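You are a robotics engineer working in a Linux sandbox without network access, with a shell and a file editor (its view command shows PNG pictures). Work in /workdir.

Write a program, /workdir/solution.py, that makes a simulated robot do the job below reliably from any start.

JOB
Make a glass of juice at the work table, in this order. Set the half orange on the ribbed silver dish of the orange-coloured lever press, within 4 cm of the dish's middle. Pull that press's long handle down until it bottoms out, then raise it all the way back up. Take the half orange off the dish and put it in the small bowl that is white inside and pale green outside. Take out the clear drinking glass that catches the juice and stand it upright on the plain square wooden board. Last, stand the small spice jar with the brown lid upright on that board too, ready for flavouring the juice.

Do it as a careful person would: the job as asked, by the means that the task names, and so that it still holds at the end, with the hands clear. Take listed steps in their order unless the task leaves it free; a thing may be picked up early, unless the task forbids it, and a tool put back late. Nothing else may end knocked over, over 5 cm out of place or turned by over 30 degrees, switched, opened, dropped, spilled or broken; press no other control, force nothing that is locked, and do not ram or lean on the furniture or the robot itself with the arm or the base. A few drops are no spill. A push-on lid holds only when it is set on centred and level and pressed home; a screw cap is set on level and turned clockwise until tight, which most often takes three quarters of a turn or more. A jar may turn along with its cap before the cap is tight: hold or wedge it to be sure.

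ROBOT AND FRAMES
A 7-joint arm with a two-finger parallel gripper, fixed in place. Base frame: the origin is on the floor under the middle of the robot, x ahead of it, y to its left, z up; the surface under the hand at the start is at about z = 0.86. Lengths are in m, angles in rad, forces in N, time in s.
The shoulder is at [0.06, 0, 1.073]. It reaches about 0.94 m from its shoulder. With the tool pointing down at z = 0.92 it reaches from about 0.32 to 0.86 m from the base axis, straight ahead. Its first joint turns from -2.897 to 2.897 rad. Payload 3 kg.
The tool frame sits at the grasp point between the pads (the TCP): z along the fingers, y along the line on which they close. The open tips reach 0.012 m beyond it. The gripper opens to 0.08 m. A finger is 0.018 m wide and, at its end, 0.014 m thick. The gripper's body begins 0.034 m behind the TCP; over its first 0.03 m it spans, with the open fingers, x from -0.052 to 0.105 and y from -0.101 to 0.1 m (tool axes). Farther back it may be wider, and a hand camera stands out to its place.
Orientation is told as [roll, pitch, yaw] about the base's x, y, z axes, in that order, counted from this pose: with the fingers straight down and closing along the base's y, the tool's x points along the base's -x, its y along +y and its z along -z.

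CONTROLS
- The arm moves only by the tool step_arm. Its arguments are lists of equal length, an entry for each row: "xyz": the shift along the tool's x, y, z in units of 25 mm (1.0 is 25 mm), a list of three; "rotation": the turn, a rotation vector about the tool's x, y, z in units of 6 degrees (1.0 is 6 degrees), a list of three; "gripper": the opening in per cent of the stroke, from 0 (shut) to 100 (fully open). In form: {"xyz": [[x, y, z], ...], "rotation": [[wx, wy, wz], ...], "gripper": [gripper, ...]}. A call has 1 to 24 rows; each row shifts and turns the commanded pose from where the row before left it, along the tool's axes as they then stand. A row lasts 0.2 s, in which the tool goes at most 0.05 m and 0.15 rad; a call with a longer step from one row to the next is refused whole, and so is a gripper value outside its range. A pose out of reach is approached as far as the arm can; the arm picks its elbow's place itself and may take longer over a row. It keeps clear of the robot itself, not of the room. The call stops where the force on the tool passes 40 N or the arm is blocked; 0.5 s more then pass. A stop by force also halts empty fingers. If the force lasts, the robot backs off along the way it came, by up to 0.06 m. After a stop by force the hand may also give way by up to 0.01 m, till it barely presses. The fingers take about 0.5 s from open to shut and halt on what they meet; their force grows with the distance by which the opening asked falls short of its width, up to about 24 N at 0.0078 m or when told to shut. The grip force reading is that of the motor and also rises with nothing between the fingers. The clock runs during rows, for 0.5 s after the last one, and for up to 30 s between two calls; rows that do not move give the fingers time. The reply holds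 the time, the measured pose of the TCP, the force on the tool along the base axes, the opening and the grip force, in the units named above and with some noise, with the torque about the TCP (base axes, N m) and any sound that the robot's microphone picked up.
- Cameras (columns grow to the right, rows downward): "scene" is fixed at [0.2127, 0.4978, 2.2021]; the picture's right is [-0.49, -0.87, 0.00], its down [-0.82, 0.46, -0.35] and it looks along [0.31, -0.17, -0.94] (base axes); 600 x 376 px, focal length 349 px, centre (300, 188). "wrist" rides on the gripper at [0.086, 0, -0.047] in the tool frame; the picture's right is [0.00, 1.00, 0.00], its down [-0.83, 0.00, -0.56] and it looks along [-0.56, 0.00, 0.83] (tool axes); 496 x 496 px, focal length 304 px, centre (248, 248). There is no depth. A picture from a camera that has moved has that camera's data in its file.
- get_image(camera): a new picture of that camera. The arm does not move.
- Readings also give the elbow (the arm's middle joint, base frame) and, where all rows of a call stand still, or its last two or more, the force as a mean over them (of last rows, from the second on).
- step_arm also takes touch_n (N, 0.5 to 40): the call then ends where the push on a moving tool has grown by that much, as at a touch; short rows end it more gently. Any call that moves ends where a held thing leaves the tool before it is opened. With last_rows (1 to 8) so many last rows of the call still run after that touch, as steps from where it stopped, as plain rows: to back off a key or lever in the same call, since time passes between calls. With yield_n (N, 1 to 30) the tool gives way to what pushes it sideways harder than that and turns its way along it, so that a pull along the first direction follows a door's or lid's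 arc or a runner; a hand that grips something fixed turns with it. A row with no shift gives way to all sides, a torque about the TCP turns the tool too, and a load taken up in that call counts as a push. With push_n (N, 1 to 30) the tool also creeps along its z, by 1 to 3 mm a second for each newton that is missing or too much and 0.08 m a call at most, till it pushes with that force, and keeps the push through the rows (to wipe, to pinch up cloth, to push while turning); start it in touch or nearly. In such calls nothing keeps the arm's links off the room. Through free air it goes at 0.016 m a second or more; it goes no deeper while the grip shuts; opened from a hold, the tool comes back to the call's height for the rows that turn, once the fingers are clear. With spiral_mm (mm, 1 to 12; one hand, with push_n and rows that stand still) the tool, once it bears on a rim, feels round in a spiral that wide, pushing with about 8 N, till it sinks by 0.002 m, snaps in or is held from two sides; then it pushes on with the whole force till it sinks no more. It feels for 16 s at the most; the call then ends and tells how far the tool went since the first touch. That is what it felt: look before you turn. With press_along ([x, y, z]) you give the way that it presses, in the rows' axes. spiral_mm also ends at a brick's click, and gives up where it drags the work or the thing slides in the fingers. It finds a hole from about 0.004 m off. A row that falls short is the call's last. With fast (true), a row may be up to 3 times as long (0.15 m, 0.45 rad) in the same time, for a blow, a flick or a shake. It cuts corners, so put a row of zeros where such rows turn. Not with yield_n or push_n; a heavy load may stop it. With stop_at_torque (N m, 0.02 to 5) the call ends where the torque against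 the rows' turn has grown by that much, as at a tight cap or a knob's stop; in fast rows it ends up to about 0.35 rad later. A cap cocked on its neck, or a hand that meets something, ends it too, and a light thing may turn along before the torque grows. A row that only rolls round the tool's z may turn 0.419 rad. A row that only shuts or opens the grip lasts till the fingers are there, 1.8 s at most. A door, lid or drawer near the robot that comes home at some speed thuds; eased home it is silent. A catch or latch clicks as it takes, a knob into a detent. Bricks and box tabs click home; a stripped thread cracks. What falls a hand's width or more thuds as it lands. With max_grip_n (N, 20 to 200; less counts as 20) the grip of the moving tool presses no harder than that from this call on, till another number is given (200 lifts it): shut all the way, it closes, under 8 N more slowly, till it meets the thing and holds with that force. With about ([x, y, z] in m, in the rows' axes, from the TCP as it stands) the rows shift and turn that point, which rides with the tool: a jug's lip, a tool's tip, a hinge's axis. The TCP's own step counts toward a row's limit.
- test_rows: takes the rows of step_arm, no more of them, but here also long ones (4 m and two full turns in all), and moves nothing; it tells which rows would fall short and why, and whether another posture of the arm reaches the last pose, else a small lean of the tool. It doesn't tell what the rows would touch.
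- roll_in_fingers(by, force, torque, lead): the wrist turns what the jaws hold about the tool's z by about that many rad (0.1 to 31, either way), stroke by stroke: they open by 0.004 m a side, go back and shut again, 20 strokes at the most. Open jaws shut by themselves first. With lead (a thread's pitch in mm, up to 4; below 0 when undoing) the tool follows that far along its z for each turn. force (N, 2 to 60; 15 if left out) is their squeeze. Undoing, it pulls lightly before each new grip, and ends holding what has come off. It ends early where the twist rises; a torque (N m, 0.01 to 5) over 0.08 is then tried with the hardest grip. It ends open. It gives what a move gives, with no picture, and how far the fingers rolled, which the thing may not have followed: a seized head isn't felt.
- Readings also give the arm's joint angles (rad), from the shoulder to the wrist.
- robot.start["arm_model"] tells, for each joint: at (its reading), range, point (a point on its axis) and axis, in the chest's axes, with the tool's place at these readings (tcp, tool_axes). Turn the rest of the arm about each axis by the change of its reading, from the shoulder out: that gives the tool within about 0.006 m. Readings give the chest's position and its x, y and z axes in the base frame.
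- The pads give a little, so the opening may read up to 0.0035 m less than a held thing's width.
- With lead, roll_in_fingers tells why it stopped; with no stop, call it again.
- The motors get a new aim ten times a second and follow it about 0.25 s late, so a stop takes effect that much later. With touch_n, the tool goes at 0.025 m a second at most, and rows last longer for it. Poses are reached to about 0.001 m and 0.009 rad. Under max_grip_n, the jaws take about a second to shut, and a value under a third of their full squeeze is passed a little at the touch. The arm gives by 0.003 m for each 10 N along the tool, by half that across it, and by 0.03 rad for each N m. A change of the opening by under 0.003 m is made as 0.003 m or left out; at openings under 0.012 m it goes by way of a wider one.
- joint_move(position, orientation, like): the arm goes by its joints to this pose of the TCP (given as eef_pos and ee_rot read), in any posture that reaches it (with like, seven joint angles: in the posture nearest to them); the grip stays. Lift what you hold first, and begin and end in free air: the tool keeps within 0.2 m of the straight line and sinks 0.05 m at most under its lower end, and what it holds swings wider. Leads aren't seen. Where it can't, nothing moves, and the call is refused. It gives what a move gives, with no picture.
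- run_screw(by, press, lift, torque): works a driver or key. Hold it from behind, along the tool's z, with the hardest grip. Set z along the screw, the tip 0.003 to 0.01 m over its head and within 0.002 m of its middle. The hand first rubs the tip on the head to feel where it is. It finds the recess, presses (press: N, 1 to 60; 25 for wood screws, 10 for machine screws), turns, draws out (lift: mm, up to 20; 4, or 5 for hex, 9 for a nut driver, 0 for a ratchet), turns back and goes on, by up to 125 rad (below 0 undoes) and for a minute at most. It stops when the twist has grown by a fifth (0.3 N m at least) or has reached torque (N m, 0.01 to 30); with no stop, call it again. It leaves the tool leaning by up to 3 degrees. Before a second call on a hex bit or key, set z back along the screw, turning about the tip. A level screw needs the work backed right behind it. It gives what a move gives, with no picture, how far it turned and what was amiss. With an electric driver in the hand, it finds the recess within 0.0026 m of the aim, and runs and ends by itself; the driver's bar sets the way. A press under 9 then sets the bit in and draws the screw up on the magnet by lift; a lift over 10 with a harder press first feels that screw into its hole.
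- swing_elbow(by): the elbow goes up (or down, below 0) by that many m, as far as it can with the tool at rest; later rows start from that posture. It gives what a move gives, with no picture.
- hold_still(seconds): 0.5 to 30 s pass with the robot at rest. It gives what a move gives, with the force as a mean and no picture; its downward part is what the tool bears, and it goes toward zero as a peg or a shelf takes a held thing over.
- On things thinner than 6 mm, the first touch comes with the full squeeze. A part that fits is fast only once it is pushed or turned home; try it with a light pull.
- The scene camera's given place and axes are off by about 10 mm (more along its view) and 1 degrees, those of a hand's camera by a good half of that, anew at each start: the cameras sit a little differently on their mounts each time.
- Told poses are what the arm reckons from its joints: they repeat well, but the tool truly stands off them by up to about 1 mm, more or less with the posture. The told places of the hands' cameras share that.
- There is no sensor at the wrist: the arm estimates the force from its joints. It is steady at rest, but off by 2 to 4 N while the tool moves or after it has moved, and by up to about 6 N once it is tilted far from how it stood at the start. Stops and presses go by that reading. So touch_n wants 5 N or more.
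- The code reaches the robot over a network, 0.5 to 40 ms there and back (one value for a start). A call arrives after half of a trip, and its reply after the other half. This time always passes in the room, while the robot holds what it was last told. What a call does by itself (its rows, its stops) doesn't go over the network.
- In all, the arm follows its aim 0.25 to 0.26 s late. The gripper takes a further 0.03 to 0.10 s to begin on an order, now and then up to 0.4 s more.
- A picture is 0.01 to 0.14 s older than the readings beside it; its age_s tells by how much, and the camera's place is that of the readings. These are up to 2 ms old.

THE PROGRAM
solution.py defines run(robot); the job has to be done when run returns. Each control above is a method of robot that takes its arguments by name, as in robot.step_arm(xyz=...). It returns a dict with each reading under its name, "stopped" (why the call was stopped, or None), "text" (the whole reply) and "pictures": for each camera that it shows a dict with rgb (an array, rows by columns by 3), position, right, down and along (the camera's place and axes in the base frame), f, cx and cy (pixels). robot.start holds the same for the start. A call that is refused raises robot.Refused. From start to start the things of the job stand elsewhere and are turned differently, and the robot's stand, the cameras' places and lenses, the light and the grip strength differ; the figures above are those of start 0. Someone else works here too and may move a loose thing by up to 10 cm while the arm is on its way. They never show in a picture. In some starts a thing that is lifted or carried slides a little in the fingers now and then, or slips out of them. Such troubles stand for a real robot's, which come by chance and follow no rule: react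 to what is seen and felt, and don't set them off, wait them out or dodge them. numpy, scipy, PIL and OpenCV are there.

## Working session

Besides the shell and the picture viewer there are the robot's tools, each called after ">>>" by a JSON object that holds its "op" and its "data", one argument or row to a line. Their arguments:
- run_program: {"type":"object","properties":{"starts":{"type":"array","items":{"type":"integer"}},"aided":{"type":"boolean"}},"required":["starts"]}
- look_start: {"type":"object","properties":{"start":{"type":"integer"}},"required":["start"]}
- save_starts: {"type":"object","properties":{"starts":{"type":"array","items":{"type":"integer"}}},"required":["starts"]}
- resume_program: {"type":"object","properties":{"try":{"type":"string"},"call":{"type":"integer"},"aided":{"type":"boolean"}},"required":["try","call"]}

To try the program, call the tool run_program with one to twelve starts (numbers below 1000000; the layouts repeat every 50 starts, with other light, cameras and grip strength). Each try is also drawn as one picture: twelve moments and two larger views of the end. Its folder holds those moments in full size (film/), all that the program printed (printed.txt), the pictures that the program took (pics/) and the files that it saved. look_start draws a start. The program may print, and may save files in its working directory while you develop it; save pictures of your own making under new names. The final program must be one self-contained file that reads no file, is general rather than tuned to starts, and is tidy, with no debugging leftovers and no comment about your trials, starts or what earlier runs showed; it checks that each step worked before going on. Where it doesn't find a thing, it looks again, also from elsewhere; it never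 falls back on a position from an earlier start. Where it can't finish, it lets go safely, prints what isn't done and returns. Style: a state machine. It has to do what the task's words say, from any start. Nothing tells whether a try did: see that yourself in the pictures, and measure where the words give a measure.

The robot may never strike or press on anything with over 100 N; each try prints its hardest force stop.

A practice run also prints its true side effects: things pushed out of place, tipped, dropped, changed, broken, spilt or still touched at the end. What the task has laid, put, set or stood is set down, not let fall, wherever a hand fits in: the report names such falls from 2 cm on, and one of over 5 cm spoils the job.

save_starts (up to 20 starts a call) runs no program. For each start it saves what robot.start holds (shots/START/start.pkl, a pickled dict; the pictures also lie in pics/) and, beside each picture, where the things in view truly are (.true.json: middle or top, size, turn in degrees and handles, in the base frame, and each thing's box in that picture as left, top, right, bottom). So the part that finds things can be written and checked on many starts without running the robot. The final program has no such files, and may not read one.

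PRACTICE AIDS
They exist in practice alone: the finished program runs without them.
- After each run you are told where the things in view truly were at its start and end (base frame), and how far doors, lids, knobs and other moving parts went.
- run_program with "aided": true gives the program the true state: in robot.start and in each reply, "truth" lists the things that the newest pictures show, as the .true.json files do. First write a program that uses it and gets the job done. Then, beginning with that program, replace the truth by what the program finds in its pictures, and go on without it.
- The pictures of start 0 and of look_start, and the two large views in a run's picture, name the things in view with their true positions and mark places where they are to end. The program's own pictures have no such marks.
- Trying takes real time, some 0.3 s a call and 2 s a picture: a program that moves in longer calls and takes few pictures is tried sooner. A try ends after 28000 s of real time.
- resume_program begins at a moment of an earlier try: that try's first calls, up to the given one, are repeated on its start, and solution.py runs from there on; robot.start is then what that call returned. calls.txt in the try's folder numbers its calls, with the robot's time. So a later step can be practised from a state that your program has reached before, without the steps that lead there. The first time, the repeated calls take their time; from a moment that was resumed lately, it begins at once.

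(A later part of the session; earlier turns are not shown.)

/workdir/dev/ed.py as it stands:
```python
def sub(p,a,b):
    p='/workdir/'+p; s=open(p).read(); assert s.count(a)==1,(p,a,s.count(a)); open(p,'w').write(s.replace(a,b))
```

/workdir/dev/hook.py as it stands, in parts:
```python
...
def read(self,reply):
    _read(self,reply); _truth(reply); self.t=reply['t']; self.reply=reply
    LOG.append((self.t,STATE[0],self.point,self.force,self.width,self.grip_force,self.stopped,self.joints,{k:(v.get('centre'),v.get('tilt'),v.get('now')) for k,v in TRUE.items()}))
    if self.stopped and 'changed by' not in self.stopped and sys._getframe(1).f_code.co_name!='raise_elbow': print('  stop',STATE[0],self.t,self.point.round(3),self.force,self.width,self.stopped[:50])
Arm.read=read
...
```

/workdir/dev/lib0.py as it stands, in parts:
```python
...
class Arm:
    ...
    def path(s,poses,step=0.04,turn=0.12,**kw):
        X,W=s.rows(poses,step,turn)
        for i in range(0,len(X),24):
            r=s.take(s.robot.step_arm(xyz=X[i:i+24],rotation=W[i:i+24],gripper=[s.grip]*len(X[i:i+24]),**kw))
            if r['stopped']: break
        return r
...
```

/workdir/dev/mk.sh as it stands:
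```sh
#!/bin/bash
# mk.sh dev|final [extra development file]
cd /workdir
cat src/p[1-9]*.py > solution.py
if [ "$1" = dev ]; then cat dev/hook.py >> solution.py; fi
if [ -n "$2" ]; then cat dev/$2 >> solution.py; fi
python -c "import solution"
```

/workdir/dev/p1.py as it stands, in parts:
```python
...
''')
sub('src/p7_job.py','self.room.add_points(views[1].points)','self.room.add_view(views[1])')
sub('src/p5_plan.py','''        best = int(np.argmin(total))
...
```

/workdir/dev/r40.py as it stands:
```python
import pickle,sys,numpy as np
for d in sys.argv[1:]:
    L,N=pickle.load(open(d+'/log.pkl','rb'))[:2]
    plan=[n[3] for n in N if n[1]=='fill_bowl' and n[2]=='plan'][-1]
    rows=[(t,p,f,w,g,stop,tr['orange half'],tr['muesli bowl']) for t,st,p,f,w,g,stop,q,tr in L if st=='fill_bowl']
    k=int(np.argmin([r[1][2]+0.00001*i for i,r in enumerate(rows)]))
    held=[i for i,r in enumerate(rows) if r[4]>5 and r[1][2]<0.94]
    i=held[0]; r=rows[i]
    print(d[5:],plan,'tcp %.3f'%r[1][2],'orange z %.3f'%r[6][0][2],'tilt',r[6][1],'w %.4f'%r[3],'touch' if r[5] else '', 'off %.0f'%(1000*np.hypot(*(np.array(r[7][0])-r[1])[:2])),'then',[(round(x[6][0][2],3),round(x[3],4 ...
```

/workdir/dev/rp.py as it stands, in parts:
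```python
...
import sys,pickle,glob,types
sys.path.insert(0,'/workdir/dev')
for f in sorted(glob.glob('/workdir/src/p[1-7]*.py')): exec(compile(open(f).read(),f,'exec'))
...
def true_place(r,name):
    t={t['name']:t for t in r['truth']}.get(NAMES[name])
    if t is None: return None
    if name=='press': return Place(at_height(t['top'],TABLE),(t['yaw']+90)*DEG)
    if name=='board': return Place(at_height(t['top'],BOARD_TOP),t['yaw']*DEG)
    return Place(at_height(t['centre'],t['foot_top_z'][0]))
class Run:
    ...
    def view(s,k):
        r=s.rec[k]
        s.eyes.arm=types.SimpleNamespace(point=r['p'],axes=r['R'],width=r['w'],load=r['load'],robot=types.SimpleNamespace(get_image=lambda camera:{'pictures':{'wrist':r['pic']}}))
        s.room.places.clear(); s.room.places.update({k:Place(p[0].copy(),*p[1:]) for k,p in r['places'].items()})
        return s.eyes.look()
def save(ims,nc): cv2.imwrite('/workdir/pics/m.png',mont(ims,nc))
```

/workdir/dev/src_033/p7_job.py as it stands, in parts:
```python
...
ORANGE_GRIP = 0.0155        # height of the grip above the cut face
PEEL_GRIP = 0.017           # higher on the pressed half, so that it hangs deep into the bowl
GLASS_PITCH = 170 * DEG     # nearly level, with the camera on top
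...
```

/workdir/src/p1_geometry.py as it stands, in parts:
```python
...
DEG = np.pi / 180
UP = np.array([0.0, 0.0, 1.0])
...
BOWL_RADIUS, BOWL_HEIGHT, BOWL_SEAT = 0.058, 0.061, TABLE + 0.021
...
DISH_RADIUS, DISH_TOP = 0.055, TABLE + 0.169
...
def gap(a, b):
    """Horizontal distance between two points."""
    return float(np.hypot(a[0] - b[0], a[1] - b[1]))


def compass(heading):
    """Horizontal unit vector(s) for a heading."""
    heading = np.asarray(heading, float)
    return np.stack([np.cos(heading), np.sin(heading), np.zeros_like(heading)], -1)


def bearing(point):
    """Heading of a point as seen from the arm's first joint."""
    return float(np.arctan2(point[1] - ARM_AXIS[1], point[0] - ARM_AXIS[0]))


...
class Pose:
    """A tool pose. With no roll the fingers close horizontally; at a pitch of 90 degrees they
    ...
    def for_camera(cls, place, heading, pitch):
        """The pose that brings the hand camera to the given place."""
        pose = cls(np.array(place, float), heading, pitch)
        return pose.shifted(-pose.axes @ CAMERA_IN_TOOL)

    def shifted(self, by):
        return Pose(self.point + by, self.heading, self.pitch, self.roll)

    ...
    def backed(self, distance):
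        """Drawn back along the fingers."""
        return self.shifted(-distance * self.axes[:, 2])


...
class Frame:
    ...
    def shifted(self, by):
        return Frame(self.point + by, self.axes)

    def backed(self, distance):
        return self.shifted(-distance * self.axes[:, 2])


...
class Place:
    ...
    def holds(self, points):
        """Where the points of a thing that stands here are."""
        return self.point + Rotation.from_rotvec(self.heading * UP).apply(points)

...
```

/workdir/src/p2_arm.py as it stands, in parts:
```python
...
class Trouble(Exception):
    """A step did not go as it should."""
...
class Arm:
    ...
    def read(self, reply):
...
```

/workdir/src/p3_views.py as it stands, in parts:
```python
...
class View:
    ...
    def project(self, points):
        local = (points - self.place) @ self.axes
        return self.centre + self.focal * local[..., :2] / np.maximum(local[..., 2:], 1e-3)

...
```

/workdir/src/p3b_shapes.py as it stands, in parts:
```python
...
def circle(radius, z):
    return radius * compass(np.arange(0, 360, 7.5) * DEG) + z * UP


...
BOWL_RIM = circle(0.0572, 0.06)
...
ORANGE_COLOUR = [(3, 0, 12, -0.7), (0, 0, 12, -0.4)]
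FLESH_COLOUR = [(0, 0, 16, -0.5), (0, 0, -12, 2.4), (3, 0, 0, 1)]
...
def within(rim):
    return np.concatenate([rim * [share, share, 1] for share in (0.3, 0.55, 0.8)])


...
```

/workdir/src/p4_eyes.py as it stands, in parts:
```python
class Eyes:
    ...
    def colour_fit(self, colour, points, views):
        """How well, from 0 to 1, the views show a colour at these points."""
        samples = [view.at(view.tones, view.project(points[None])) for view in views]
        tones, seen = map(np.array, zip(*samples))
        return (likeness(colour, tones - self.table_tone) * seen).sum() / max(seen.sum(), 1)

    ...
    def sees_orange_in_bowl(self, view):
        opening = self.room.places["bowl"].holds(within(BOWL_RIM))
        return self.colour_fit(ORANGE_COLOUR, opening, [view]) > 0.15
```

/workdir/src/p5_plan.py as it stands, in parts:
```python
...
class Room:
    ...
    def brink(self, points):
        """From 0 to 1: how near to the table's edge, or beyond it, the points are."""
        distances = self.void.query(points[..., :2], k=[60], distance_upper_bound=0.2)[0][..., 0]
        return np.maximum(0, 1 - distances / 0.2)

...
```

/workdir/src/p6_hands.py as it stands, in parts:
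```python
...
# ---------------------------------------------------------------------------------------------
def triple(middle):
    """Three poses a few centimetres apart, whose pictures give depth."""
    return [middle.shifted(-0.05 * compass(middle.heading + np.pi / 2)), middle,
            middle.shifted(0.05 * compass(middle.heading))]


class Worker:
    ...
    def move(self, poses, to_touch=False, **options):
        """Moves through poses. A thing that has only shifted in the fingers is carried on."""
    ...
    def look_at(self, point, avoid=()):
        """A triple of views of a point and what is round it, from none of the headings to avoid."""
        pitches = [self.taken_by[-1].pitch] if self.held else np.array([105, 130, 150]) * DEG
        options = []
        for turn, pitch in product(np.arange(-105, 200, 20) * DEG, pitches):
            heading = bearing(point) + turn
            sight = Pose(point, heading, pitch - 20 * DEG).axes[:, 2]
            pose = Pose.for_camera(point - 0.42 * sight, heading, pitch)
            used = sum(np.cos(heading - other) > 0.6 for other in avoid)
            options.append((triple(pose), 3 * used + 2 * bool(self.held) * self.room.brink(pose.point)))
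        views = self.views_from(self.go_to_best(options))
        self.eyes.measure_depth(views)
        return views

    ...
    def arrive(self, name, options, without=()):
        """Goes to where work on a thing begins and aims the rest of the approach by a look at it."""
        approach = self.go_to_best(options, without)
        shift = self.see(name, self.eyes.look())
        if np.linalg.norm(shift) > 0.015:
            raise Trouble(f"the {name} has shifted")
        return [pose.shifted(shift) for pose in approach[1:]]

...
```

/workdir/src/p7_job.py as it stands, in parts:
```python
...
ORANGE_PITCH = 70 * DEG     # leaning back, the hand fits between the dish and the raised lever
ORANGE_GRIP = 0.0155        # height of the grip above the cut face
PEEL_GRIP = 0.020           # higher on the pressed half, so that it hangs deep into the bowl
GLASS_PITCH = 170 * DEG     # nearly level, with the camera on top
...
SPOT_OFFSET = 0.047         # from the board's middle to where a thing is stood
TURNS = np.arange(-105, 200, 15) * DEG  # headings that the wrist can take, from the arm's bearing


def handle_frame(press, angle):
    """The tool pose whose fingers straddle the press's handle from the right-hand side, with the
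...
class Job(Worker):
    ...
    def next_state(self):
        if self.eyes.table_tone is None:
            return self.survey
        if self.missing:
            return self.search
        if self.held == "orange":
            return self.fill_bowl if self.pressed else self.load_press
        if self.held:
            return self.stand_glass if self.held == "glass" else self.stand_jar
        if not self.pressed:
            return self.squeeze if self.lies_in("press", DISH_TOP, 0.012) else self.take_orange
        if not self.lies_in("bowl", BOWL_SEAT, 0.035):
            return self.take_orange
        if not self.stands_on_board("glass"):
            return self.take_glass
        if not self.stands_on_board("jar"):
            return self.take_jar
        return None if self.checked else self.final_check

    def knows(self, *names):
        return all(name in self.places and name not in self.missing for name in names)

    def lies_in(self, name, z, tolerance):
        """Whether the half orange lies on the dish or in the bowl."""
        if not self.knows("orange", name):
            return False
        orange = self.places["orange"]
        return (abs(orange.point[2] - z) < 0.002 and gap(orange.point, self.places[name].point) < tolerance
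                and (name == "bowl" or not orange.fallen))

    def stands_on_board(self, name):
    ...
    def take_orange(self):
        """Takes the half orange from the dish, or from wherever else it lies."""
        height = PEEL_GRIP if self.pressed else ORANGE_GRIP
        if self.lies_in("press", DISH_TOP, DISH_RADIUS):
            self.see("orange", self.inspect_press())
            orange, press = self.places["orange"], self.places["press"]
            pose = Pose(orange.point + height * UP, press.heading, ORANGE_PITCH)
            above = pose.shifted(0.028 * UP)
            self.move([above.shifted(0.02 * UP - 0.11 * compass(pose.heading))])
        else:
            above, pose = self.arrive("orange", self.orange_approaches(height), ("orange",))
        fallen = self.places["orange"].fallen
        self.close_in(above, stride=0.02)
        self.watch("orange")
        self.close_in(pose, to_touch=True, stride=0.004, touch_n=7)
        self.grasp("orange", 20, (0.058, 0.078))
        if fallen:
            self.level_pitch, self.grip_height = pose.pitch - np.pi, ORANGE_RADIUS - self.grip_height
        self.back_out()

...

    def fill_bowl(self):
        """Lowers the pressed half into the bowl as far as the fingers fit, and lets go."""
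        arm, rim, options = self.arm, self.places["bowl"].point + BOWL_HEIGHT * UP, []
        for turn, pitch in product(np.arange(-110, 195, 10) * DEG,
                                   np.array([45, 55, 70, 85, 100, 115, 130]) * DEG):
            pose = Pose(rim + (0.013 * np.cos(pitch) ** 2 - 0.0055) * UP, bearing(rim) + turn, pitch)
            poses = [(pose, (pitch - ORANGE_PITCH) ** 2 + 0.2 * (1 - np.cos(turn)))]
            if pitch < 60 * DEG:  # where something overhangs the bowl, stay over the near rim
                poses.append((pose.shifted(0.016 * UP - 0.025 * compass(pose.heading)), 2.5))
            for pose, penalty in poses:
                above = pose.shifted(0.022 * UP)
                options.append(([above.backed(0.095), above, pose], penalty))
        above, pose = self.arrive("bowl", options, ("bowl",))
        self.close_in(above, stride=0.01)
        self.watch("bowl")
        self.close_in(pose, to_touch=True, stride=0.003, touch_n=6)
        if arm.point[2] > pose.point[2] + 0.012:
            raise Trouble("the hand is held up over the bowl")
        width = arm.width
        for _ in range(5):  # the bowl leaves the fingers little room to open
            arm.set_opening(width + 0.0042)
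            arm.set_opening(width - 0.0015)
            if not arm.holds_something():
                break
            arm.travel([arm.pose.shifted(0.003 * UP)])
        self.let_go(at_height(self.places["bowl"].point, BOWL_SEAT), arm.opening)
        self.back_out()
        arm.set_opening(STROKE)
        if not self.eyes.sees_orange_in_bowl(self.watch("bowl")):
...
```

View /workdir/pics/m.png

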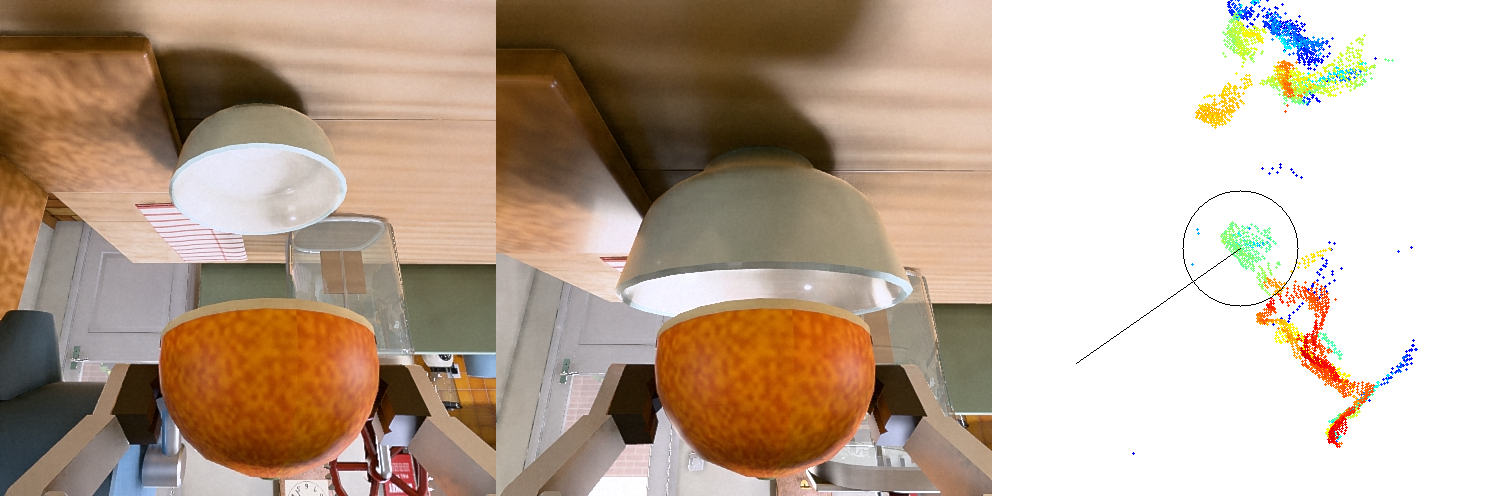

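```bash
cd /workdir && cat > /tmp/e.py <<'E'
import sys; sys.path.insert(0,'/workdir/dev')
from ed import sub
s=open('/workdir/src/p7_job.py').read()
i=s.index('    def fill_bowl(self):'); j=s.index('        above, pose = self.arrive("bowl"')
s=s[:i]+'''    def bowl_approaches(self):
        """Into the middle of the bowl. Where something overhangs it, the hand comes in flat and
        stays back, with the half just inside the near rim."""
        rim, options = self.places["bowl"].point + BOWL_HEIGHT * UP, []
        for turn, pitch in product(np.arange(-110, 195, 10) * DEG,
                                   np.array([35, 45, 55, 70, 85, 100, 115, 130]) * DEG):
            middle, tilt = Pose(rim, bearing(rim) + turn, pitch), ORANGE_PITCH - pitch
            poses = []
            if pitch > 40 * DEG:
                poses.append((middle.shifted((0.013 * np.cos(pitch) ** 2 - 0.0055) * UP), 0))
            if pitch < 60 * DEG:
                back = 0.011 + PEEL_GRIP * np.sin(tilt)
                poses.append((middle.shifted(0.012 * UP - back * compass(middle.heading)), 2))
            for pose, penalty in poses:
                above = pose.shifted(0.022 * UP)
                penalty += tilt ** 2 + 0.2 * (1 - np.cos(turn))
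                options.append(([above.backed(0.095), above, pose], penalty))
        return options

    def fill_bowl(self):
        """Lowers the pressed half into the bowl as far as the fingers fit, and lets go."""
        arm = self.arm
'''+s[j:]
open('/workdir/src/p7_job.py','w').write(s)
sub('src/p7_job.py','self.arrive("bowl", options, ("bowl",))','self.arrive("bowl", self.bowl_approaches(), ("bowl",))')
sub('src/p7_job.py','''            raise Trouble("the hand is held up over the bowl")
''','''            raise Trouble("the hand is held up over the bowl")
        if arm.stopped:
            self.move([arm.pose.shifted(0.002 * UP)])
''')
sub('src/p7_job.py','PEEL_GRIP = 0.020 ','PEEL_GRIP = 0.017 ')
sub('src/p7_job.py','''    def lies_in(self, name, z, tolerance):
        """Whether the half orange lies on the dish or in the bowl."""
        if not self.knows("orange", name):
            return False
        orange = self.places["orange"]
        return (abs(orange.point[2] - z) < 0.002 and gap(orange.point, self.places[name].point) < tolerance
                and (name == "bowl" or not orange.fallen))
''','''    def orange_near(self, name, distance):
        return (self.knows("orange", name)
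                and gap(self.places["orange"].point, self.places[name].point) < distance)

    def orange_on_dish(self, distance=DISH_RADIUS):
        """Whether it lies there on its cut face, within a distance of the middle."""
        orange = self.places.get("orange")
        return self.orange_near("press", distance) and orange.point[2] > DISH_TOP - 0.01 and not orange.fallen

    def orange_in_bowl(self):
        return self.orange_near("bowl", 0.035)
''')
sub('src/p7_job.py','self.lies_in("press", DISH_TOP, 0.012)','self.orange_on_dish(0.012)')
sub('src/p7_job.py','        if not self.lies_in("bowl", BOWL_SEAT, 0.035):','        if not self.orange_in_bowl():')
sub('src/p7_job.py','self.lies_in("press", DISH_TOP, DISH_RADIUS)','self.orange_on_dish()')
sub('src/p7_job.py','self.lies_in("bowl", BOWL_SEAT, 0.035)','self.orange_in_bowl()')
sub('src/p4_eyes.py','''        return self.colour_fit(ORANGE_COLOUR, opening, [view]) > 0.15
''','''        return any(self.colour_fit(colour, opening, [view]) > 0.15 for colour in (ORANGE_COLOUR, FLESH_COLOUR))
''')
sub('src/p6_hands.py','''        for turn, pitch in product(np.arange(-105, 200, 20) * DEG, pitches):
''','''        for turn, pitch, (distance, penalty) in product(TURNS, pitches, ((0.42, 0), (0.34, 1.5))):
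''')
sub('src/p6_hands.py','''            pose = Pose.for_camera(point - 0.42 * sight, heading, pitch)
            used = sum(np.cos(heading - other) > 0.6 for other in avoid)
            options.append((triple(pose), 3 * used + 2 * bool(self.held) * self.room.brink(pose.point)))
''','''            pose = Pose.for_camera(point - distance * sight, heading, pitch)
            penalty += 3 * sum(np.cos(heading - other) > 0.6 for other in avoid)
            options.append((triple(pose), penalty + 2 * bool(self.held) * self.room.brink(pose.point)))
''')
sub('src/p7_job.py','''TURNS = np.arange(-105, 200, 15) * DEG  # headings that the wrist can take, from the arm's bearing
''','')
sub('src/p6_hands.py','''def triple(middle):''','''TURNS = np.arange(-105, 200, 15) * DEG  # headings that the wrist can take, from the arm's bearing


def triple(middle):''')
E
python /tmp/e.py && bash dev/mk.sh dev && cat > dev/r42.py <<'E'
from rp import *
import os
for d in sorted(glob.glob('/workdir/runs/03[89]_*')):
    d=os.path.basename(d); R=Run(d); ks=[k for k,r in enumerate(R.rec) if r['tag']=='fill_bowl']; o=[]
    for k in (ks[0],ks[-1]):
        v=R.view(k); op=R.room.places['bowl'].holds(within(BOWL_RIM)); o+=['%.2f'%R.eyes.colour_fit(c,op,[v]) for c in (ORANGE_COLOUR,FLESH_COLOUR)]
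    print(d[-2:],*o,end=' | ')
R=Run('039_start75'); print(); print(true_place(R.rec[30],'orange'),R.rec[30]['places']['orange'])
ims=[]
for k in (23,26,29):
    v=R.view(k); im=R.rec[k]['pic']['rgb'][...,::-1].copy(); t=true_place(R.rec[64],'orange'); cv2.circle(im,tuple(np.int32(v.project(t.point+0.02*UP)).tolist()),40,(0,255,0),1); ims.append(im)
save(ims,3); print(t,[x['tilt'] for x in R.rec[64]['truth'] if x['name']=='orange half'])
E
cd dev && python r42.py
```

```text
53 0.00 0.00 0.67 0.36 | 55 0.00 0.00 0.45 0.10 | 57 0.00 0.00 0.56 0.13 | 58 0.00 0.00 0.54 0.22 | 60 0.00 0.00 0.57 0.23 | 61 0.00 0.00 0.40 0.07 | 62 0.00 0.00 0.55 0.27 | 63 0.00 0.00 0.45 0.20 | 65 0.00 0.00 0.67 0.31 | 66 0.00 0.00 0.66 0.17 | 68 0.00 0.00 0.57 0.16 | 69 0.00 0.00 0.42 0.04 | 52 0.00 0.00 0.42 0.23 | 67 0.00 0.00 0.38 0.10 | 70 0.00 0.00 0.64 0.38 | 71 0.00 0.00 0.58 0.22 | 72 0.00 0.00 0.48 0.09 | 73 0.00 0.00 0.52 0.13 | 75 0.00 0.00 0.11 0.02 | 76 0.00 0.00 0.55 0.13 | 77 0.00 0.00 0.55 0.10 | 79 0.00 0.00 0.60 0.15 | 80 0.00 0.00 0.23 0.27 | 81 0.00 0.00 0.54 0.08 | 
Place(point=array([0.516, 0.281, 0.876]), heading=0.0, fallen=False) (array([0.5229, 0.2811, 0.876 ]), 0.0, False)
Place(point=array([0.516, 0.281, 0.876]), heading=0.0, fallen=False) [180]
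```

View /workdir/pics/m.png

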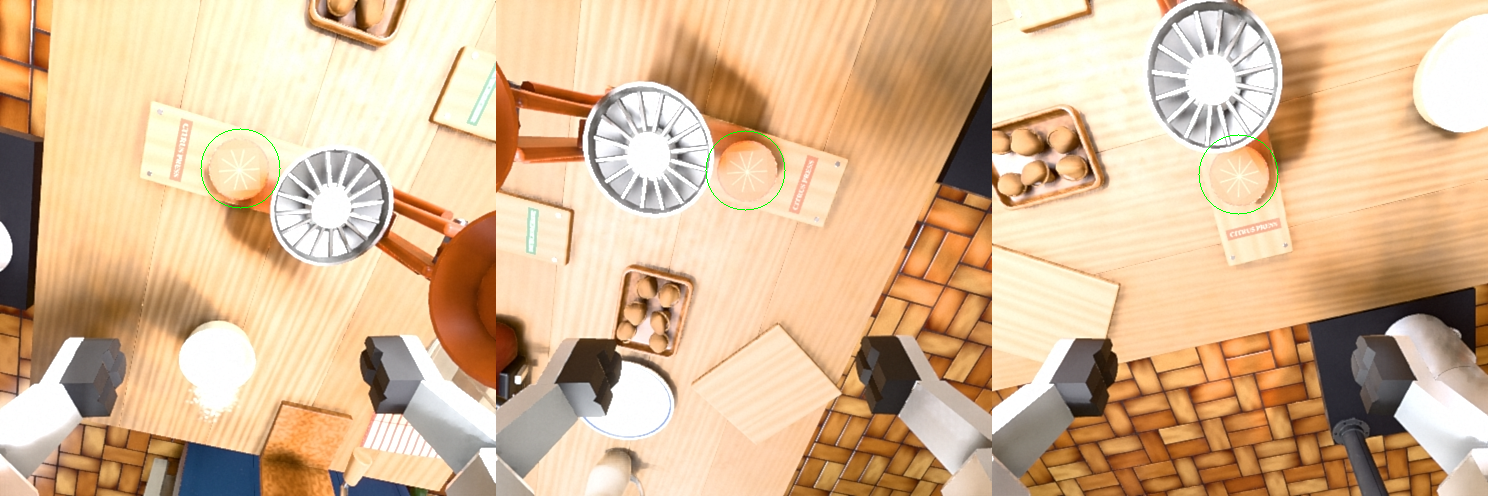

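```bash
cd /workdir && cat > /tmp/e.py <<'E'
import sys; sys.path.insert(0,'/workdir/dev')
from ed import sub
sub('src/p4_eyes.py','''        return any(self.colour_fit(colour, opening, [view]) > 0.15 for colour in (ORANGE_COLOUR, FLESH_COLOUR))
''','''        return self.colour_fit(ORANGE_COLOUR, opening, [view]) > 0.05
''')
sub('dev/r40.py',"r[1][2]<0.94]\n    i=held[0]","r[1][2]<0.96]\n    i=held[-1]")
sub('dev/hook.py',"and sys._getframe(1).f_code.co_name!='raise_elbow'","and sys._getframe(1).f_code.co_name!='raise_elbow' ")
E
python /tmp/e.py && bash dev/mk.sh dev && grep -c '.\{109,\}' solution.py
```

```text
11
```

>>> {"op": "run_program", "data": {
  "starts": [80,43,52,71,79,67,75],
  "aided": true
}}

```text
start 80: the program ran to its end; ended at 195 s after 98 calls; force stops 0; side effects: none; picture: runs/040_start80/film.png
truly, at the start (base frame, m): orange half middle [0.353, -0.289, 0.878], turned 141.0 degrees; citrus press dish top [0.626, -0.301, 1.029], turned -135.0 degrees; citrus press lever middle [0.712, -0.386, 1.212], turned to -0.0 degrees (shut 0.0, open 106.0); muesli bowl middle [0.515, -0.645, 0.89], turned 150.0 degrees; juice glass middle [0.626, -0.301, 0.924], turned 45.0 degrees; fruit board top [0.676, 0.074, 0.871], turned -10.0 degrees; spice jar middle [0.297, -0.482, 0.903], turned -101.0 degrees
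truly, at the end (base frame, m): orange half middle [0.627, -0.302, 1.047], turned -145.0 degrees; citrus press dish top [0.626, -0.3, 1.029], turned -135.0 degrees; citrus press lever middle [0.712, -0.386, 1.212], turned to -0.0 degrees (shut 0.0, open 106.0); muesli bowl middle [0.515, -0.645, 0.89], turned 150.0 degrees; juice glass middle [0.626, -0.3, 0.924], turned 45.0 degrees; fruit board top [0.676, 0.074, 0.871], turned -10.0 degrees; spice jar middle [0.297, -0.482, 0.903], turned -101.0 degrees; citrus press middle [0.587, -0.262, 0.976], turned -135.0 degrees; walnut middle [0.759, -0.129, 0.881], turned 45.0 degrees; walnut middle [0.783, -0.156, 0.877], turned 53.0 degrees; walnut middle [0.798, -0.098, 0.88], turned 46.0 degrees; walnut middle [0.822, -0.129, 0.881], turned 45.0 degrees; nut tray middle [0.806, -0.113, 0.87], turned 45.0 degrees; walnut middle [0.822, -0.066, 0.88], turned 45.0 degrees; lid middle [0.297, -0.482, 0.942], turned -101.0 degrees; walnut middle [0.855, -0.108, 0.878], turned 35.0 degrees
truly, parts that move: citrus press lever turns from 0 (shut) to 106 (open) degrees: -0 at the start, -0 to 96.5 on the way, -0 at the end; oat flaker crank turns from 0 (shut) to 360 (open) degrees: 0 at the start, 0 to 0 on the way, 0 at the end; churn crank turns from 0 (shut) to 360 (open) degrees: -0 at the start, -0 to -0 on the way, -0 at the end; nutcracker lever turns from 0 (shut) to 106 (open) degrees: -0 at the start, -0 to -0 on the way, -0 at the end
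fill_bowl: there is no free way within reach
fill_bowl: there is no free way within reach
fill_bowl: there is no free way within reach
fill_bowl: there is no free way within reach
fill_bowl: there is no free way within reach
fill_bowl: there is no free way within reach
fill_bowl: there is no free way within reach
fill_bowl: there is no free way within reach
Not done: putting it in the bowl, standing the glass on the board, standing the jar on the board, the final check

start 43: the program ran to its end; ended at 274 s after 158 calls; force stops 0; side effects: orange half was let fall 2 cm into its place; picture: runs/040_start43/film.png
truly, at the start (base frame, m): orange half middle [0.49, 0.13, 0.878], turned -10.0 degrees; citrus press dish top [0.605, 0.28, 1.029], turned -90.0 degrees; citrus press lever middle [0.726, 0.28, 1.212], turned to -0.0 degrees (shut 0.0, open 106.0); muesli bowl middle [0.757, 0.007, 0.89], turned -113.0 degrees; juice glass middle [0.605, 0.28, 0.924], turned 90.0 degrees; fruit board top [0.356, 0.586, 0.871], turned -164.0 degrees; spice jar middle [0.457, -0.002, 0.903], turned -83.0 degrees
truly, at the end (base frame, m): orange half middle [0.76, 0.007, 0.9], turned -135.0 degrees; citrus press dish top [0.606, 0.282, 1.029], turned -91.0 degrees; citrus press lever middle [0.728, 0.279, 1.212], turned to -0.0 degrees (shut 0.0, open 106.0); muesli bowl middle [0.756, 0.008, 0.89], turned -113.0 degrees; juice glass middle [0.375, 0.63, 0.92], turned 164.0 degrees; fruit board top [0.356, 0.586, 0.871], turned -165.0 degrees; spice jar middle [0.328, 0.542, 0.915], turned 11.0 degrees; lid middle [0.328, 0.542, 0.954], turned 11.0 degrees; fruit board middle [0.356, 0.586, 0.866], turned -165.0 degrees; walnut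 middle [0.584, 0.544, 0.88], turned 91.0 degrees; walnut middle [0.578, 0.584, 0.88], turned 90.0 degrees; walnut middle [0.578, 0.496, 0.881], turned 90.0 degrees; walnut middle [0.623, 0.54, 0.881], turned 90.0 degrees; nut tray middle [0.6, 0.54, 0.87], turned 90.0 degrees; walnut middle [0.614, 0.494, 0.877], turned 98.0 degrees; walnut middle [0.631, 0.578, 0.878], turned 80.0 degrees
truly, parts that move: citrus press lever turns from 0 (shut) to 106 (open) degrees: -0 at the start, -0 to 96.4 on the way, -0 at the end; oat flaker crank turns from 0 (shut) to 360 (open) degrees: 0 at the start, 0 to 0 on the way, 0 at the end; churn crank turns from 0 (shut) to 360 (open) degrees: -0 at the start, -0 to -0 on the way, -0 at the end; nutcracker lever turns from 0 (shut) to 106 (open) degrees: -0 at the start, -0 to -0 on the way, -0 at the end; churn paddle turns from 0 (shut) to 360 (open) degrees: -0 at the start, -0 to -0 on the way, -0 at the end

start 52: the program ran to its end; ended at 271 s after 157 calls; force stops 0; side effects: none; picture: runs/040_start52/film.png
truly, at the start (base frame, m): orange half middle [0.3, 0.206, 0.878], turned -1.0 degrees; citrus press dish top [0.605, 0.28, 1.029], turned -90.0 degrees; citrus press lever middle [0.726, 0.28, 1.212], turned to -0.0 degrees (shut 0.0, open 106.0); muesli bowl middle [0.801, 0.091, 0.89], turned -22.0 degrees; juice glass middle [0.605, 0.28, 0.924], turned 90.0 degrees; fruit board top [0.372, 0.567, 0.871], turned 24.0 degrees; spice jar middle [0.597, 0.138, 0.903], turned 118.0 degrees
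truly, at the end (base frame, m): orange half middle [0.801, 0.091, 0.9], turned 101.0 degrees; citrus press dish top [0.605, 0.28, 1.029], turned -90.0 degrees; citrus press lever middle [0.726, 0.28, 1.212], turned to -0.0 degrees (shut 0.0, open 106.0); muesli bowl middle [0.801, 0.091, 0.89], turned -22.0 degrees; juice glass middle [0.392, 0.609, 0.92], turned 166.0 degrees; fruit board top [0.372, 0.567, 0.871], turned 24.0 degrees; spice jar middle [0.348, 0.527, 0.915], turned 84.0 degrees; lid middle [0.348, 0.527, 0.954], turned 84.0 degrees; fruit board middle [0.372, 0.567, 0.866], turned 24.0 degrees; walnut middle [0.584, 0.544, 0.88], turned 91.0 degrees; walnut middle [0.578, 0.496, 0.881], turned 90.0 degrees; walnut middle [0.578, 0.584, 0.88], turned 90.0 degrees; walnut middle [0.623, 0.54, 0.881], turned 90.0 degrees; walnut middle [0.614, 0.494, 0.877], turned 98.0 degrees; nut tray middle [0.6, 0.54, 0.87], turned 90.0 degrees; walnut middle [0.631, 0.578, 0.878], turned 80.0 degrees
truly, parts that move: citrus press lever turns from 0 (shut) to 106 (open) degrees: -0 at the start, -0 to 96.3 on the way, -0 at the end; oat flaker crank turns from 0 (shut) to 360 (open) degrees: 0 at the start, 0 to 0 on the way, 0 at the end; churn crank turns from 0 (shut) to 360 (open) degrees: -0 at the start, -0 to -0 on the way, -0 at the end; nutcracker lever turns from 0 (shut) to 106 (open) degrees: -0 at the start, -0 to -0 on the way, -0 at the end; churn paddle turns from 0 (shut) to 360 (open) degrees: -0 at the start, -0 to -0 on the way, -0 at the end

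start 71: the program ran to its end; ended at 294 s after 177 calls; force stops 0; side effects: none; picture: runs/040_start71/film.png
truly, at the start (base frame, m): orange half middle [0.471, 0.153, 0.878], turned -89.0 degrees; citrus press dish top [0.605, 0.28, 1.029], turned -90.0 degrees; citrus press lever middle [0.726, 0.28, 1.212], turned to -0.0 degrees (shut 0.0, open 106.0); muesli bowl middle [0.814, 0.118, 0.89], turned -88.0 degrees; juice glass middle [0.605, 0.28, 0.924], turned 90.0 degrees; fruit board top [0.366, 0.641, 0.871], turned -171.0 degrees; spice jar middle [0.513, -0.052, 0.903], turned -112.0 degrees
truly, at the end (base frame, m): orange half middle [0.817, 0.118, 0.9], turned -179.0 degrees; citrus press lever middle [0.726, 0.28, 1.212], turned to -0.0 degrees (shut 0.0, open 106.0); muesli bowl middle [0.814, 0.118, 0.89], turned -88.0 degrees; juice glass middle [0.382, 0.687, 0.92], turned 166.0 degrees; fruit board top [0.366, 0.641, 0.871], turned -171.0 degrees; spice jar middle [0.362, 0.596, 0.915], turned -57.0 degrees; lid middle [0.362, 0.596, 0.954], turned -57.0 degrees; walnut middle [0.578, 0.496, 0.881], turned 90.0 degrees; walnut middle [0.584, 0.544, 0.88], turned 91.0 degrees; walnut middle [0.614, 0.494, 0.877], turned 98.0 degrees; walnut middle [0.623, 0.54, 0.881], turned 90.0 degrees; walnut middle [0.578, 0.584, 0.88], turned 90.0 degrees; nut tray middle [0.6, 0.54, 0.87], turned 90.0 degrees; walnut middle [0.631, 0.578, 0.878], turned 80.0 degrees; citrus press middle [0.55, 0.28, 0.976], turned -90.0 degrees; fruit board middle [0.366, 0.641, 0.866], turned -171.0 degrees
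truly, parts that move: citrus press lever turns from 0 (shut) to 106 (open) degrees: -0 at the start, -0 to 96.5 on the way, -0 at the end; oat flaker crank turns from 0 (shut) to 360 (open) degrees: 0 at the start, 0 to 0 on the way, 0 at the end; churn crank turns from 0 (shut) to 360 (open) degrees: -0 at the start, -0 to -0 on the way, -0 at the end; nutcracker lever turns from 0 (shut) to 106 (open) degrees: -0 at the start, -0 to -0 on the way, -0 at the end; churn paddle turns from 0 (shut) to 360 (open) degrees: -0 at the start, -0 to -0 on the way, -0 at the end
  stop take_jar 242.2 [ 0.513 -0.052  1.005] [1.  0.4 0.9] 0.0 stopped in row 7: the held thing left the tool; th
take_jar: the jar has left the fingers
   35 search find jar 1.49 1

start 79: the program ran to its end; ended at 273 s after 159 calls; force stops 0; side effects: none; picture: runs/040_start79/film.png
truly, at the start (base frame, m): orange half middle [0.357, 0.234, 0.878], turned -27.0 degrees; citrus press dish top [0.655, 0.23, 1.029], turned -90.0 degrees; citrus press lever middle [0.776, 0.23, 1.212], turned to -0.0 degrees (shut 0.0, open 106.0); muesli bowl middle [0.835, 0.063, 0.89], turned 7.0 degrees; juice glass middle [0.655, 0.23, 0.924], turned 90.0 degrees; fruit board top [0.459, 0.693, 0.871], turned 2.0 degrees; spice jar middle [0.578, -0.148, 0.903], turned 21.0 degrees
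truly, at the end (base frame, m): orange half middle [0.834, 0.063, 0.9], turned 16.0 degrees; citrus press dish top [0.655, 0.23, 1.029], turned -90.0 degrees; citrus press lever middle [0.776, 0.23, 1.212], turned to -0.0 degrees (shut 0.0, open 106.0); muesli bowl middle [0.835, 0.063, 0.89], turned 7.0 degrees; juice glass middle [0.493, 0.735, 0.92], turned 159.0 degrees; fruit board top [0.459, 0.693, 0.871], turned 2.0 degrees; spice jar middle [0.466, 0.644, 0.915], turned 99.0 degrees; lid middle [0.466, 0.644, 0.954], turned 99.0 degrees; fruit board middle [0.459, 0.693, 0.866], turned 2.0 degrees
truly, parts that move: citrus press lever turns from 0 (shut) to 106 (open) degrees: -0 at the start, -0 to 96.4 on the way, -0 at the end; churn crank turns from 0 (shut) to 360 (open) degrees: -0 at the start, -0 to -0 on the way, -0 at the end; oat flaker crank turns from 0 (shut) to 360 (open) degrees: 0 at the start, 0 to 0 on the way, 0 at the end; nutcracker lever turns from 0 (shut) to 106 (open) degrees: -0 at the start, -0 to -0 on the way, -0 at the end; churn paddle turns from 0 (shut) to 360 (open) degrees: -0 at the start, -0 to -0 on the way, -0 at the end
   36 final_check see board 1.23 11

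start 67: the program ran to its end; ended at 284 s after 170 calls; force stops 0; side effects: none; picture: runs/040_start67/film.png
truly, at the start (base frame, m): orange half middle [0.462, 0.048, 0.878], turned 169.0 degrees; citrus press dish top [0.605, 0.23, 1.029], turned -90.0 degrees; citrus press lever middle [0.726, 0.23, 1.212], turned to -0.0 degrees (shut 0.0, open 106.0); muesli bowl middle [0.793, -0.043, 0.89], turned -19.0 degrees; juice glass middle [0.605, 0.23, 0.924], turned 90.0 degrees; fruit board top [0.362, 0.564, 0.871], turned 170.0 degrees; spice jar middle [0.486, -0.097, 0.903], turned 87.0 degrees
truly, at the end (base frame, m): orange half middle [0.792, -0.04, 0.9], turned -177.0 degrees; citrus press dish top [0.606, 0.231, 1.029], turned -91.0 degrees; citrus press lever middle [0.727, 0.23, 1.212], turned to -0.0 degrees (shut 0.0, open 106.0); muesli bowl middle [0.794, -0.043, 0.89], turned -19.0 degrees; juice glass middle [0.355, 0.607, 0.92], turned 131.0 degrees; fruit board top [0.362, 0.564, 0.871], turned 170.0 degrees; spice jar middle [0.392, 0.52, 0.915], turned 173.0 degrees; lid middle [0.392, 0.52, 0.954], turned 173.0 degrees; fruit board middle [0.362, 0.564, 0.866], turned 170.0 degrees; walnut middle [0.578, 0.534, 0.88], turned 90.0 degrees; walnut middle [0.584, 0.494, 0.88], turned 91.0 degrees; walnut middle [0.578, 0.446, 0.881], turned 90.0 degrees; walnut middle [0.623, 0.49, 0.881], turned 90.0 degrees; nut tray middle [0.6, 0.49, 0.87], turned 90.0 degrees; walnut middle [0.631, 0.528, 0.878], turned 80.0 degrees; walnut middle [0.614, 0.444, 0.877], turned 98.0 degrees
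truly, parts that move: citrus press lever turns from 0 (shut) to 106 (open) degrees: -0 at the start, -0 to 96.4 on the way, -0 at the end; oat flaker crank turns from 0 (shut) to 360 (open) degrees: 0 at the start, 0 to 0.1 on the way, 0.1 at the end; churn crank turns from 0 (shut) to 360 (open) degrees: -0 at the start, -0 to 0.3 on the way, 0.3 at the end; nutcracker lever turns from 0 (shut) to 106 (open) degrees: -0 at the start, -0 to -0 on the way, -0 at the end; churn paddle turns from 0 (shut) to 360 (open) degrees: -0 at the start, -0 to 1 on the way, 1 at the end
   15 take_orange see orange 0.0 85
take_orange: the orange is not where it was
   18 search find orange 1.65 1 
   25 fill_bowl plan (-71, 85) 0.8 15.7

start 75: the program ran to its end; ended at 387 s after 265 calls; force stops 0; side effects: none; picture: runs/040_start75/film.png
truly, at the start (base frame, m): orange half middle [0.384, 0.111, 0.878], turned 111.0 degrees; citrus press dish top [0.605, 0.28, 1.029], turned -90.0 degrees; citrus press lever middle [0.726, 0.28, 1.212], turned to -0.0 degrees (shut 0.0, open 106.0); muesli bowl middle [0.558, 0.0, 0.89], turned 169.0 degrees; juice glass middle [0.605, 0.28, 0.924], turned 90.0 degrees; fruit board top [0.374, 0.64, 0.871], turned -124.0 degrees; spice jar middle [0.324, -0.127, 0.903], turned -13.0 degrees
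truly, at the end (base frame, m): orange half middle [0.575, 0.002, 0.889], turned 122.0 degrees; citrus press lever middle [0.727, 0.28, 1.212], turned to -0.0 degrees (shut 0.0, open 106.0); muesli bowl middle [0.558, 0.0, 0.89], turned 170.0 degrees; juice glass middle [0.383, 0.676, 0.92], turned 166.0 degrees; fruit board top [0.374, 0.64, 0.871], turned -124.0 degrees; spice jar middle [0.365, 0.584, 0.915], turned -105.0 degrees; lid middle [0.365, 0.584, 0.954], turned -105.0 degrees; walnut middle [0.578, 0.496, 0.881], turned 90.0 degrees; walnut middle [0.584, 0.544, 0.88], turned 91.0 degrees; walnut middle [0.614, 0.494, 0.877], turned 98.0 degrees; walnut middle [0.623, 0.54, 0.881], turned 90.0 degrees; walnut middle [0.578, 0.584, 0.88], turned 90.0 degrees; nut tray middle [0.6, 0.54, 0.87], turned 90.0 degrees; walnut middle [0.631, 0.578, 0.878], turned 80.0 degrees; citrus press middle [0.55, 0.281, 0.976], turned -90.0 degrees; fruit board middle [0.374, 0.64, 0.866], turned -124.0 degrees
truly, parts that move: citrus press lever turns from 0 (shut) to 106 (open) degrees: -0 at the start, -0 to 96.4 on the way, -0 at the end; oat flaker crank turns from 0 (shut) to 360 (open) degrees: 0 at the start, 0 to 0 on the way, 0 at the end; churn crank turns from 0 (shut) to 360 (open) degrees: -0 at the start, -0 to -0 on the way, -0 at the end; nutcracker lever turns from 0 (shut) to 106 (open) degrees: -0 at the start, -0 to -0 on the way, -0 at the end; churn paddle turns from 0 (shut) to 360 (open) degrees: -0 at the start, -0 to -0 on the way, -0 at the end
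  stop take_orange 157.4 [0.515 0.282 1.091] [0.6 1.7 0.9] 0.0436 stopped in row 8: the held thing left the tool; th
take_orange: the orange has left the fingers
   24 search find orange 0.0 -1 
   27 search find orange 0.0 -1 
   30 search find orange 0.0 -1 
   48 search find orange 0.0 -1 
   63 search find orange 1.07 7 fallen
   73 stand_glass see board 1.65 11
```

```bash
cd /workdir && python dev/r40.py runs/040_*
```

```text
040_start43 (-22, 55) tcp 0.920 orange z 0.921 tilt 15 w 0.0668  off 3 then [(0.9, 0.0704, 4), (0.9, 0.0664, 2)]
040_start52 (31, 70) tcp 0.917 orange z 0.916 tilt 0 w 0.0663  off 2 then [(0.9, 0.0694, 1), (0.9, 0.0642, 2)]
040_start67 (-71, 85) tcp 0.930 orange z 0.930 tilt 14 w 0.0674  off 1 then [(0.9, 0.0714, 1), (0.9, 0.0654, 2)]
040_start71 (0, 45) tcp 0.923 orange z 0.924 tilt 25 w 0.0679  off 2 then [(0.9, 0.0716, 1), (0.9, 0.0657, 1)]
040_start75 (11, 70) tcp 0.918 orange z 0.909 tilt 117 w 0.0684  off 2 then [(0.89, 0.0706, 4), (0.889, 0.0676, 0)]
040_start79 (21, 70) tcp 0.916 orange z 0.914 tilt 1 w 0.0662  off 2 then [(0.9, 0.0688, 2), (0.9, 0.0646, 1)]
Traceback (most recent call last):
  File "/workdir/dev/r40.py", line 4, in <module>
    plan=[n[3] for n in N if n[1]=='fill_bowl' and n[2]=='plan'][-1]
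         ~~~~~~~~~~~~~~~~~~~~~~~~~~~~~~~~~~~~~~~~~~~~~~~~~~~~~~~^^^^
IndexError: list index out of range
```

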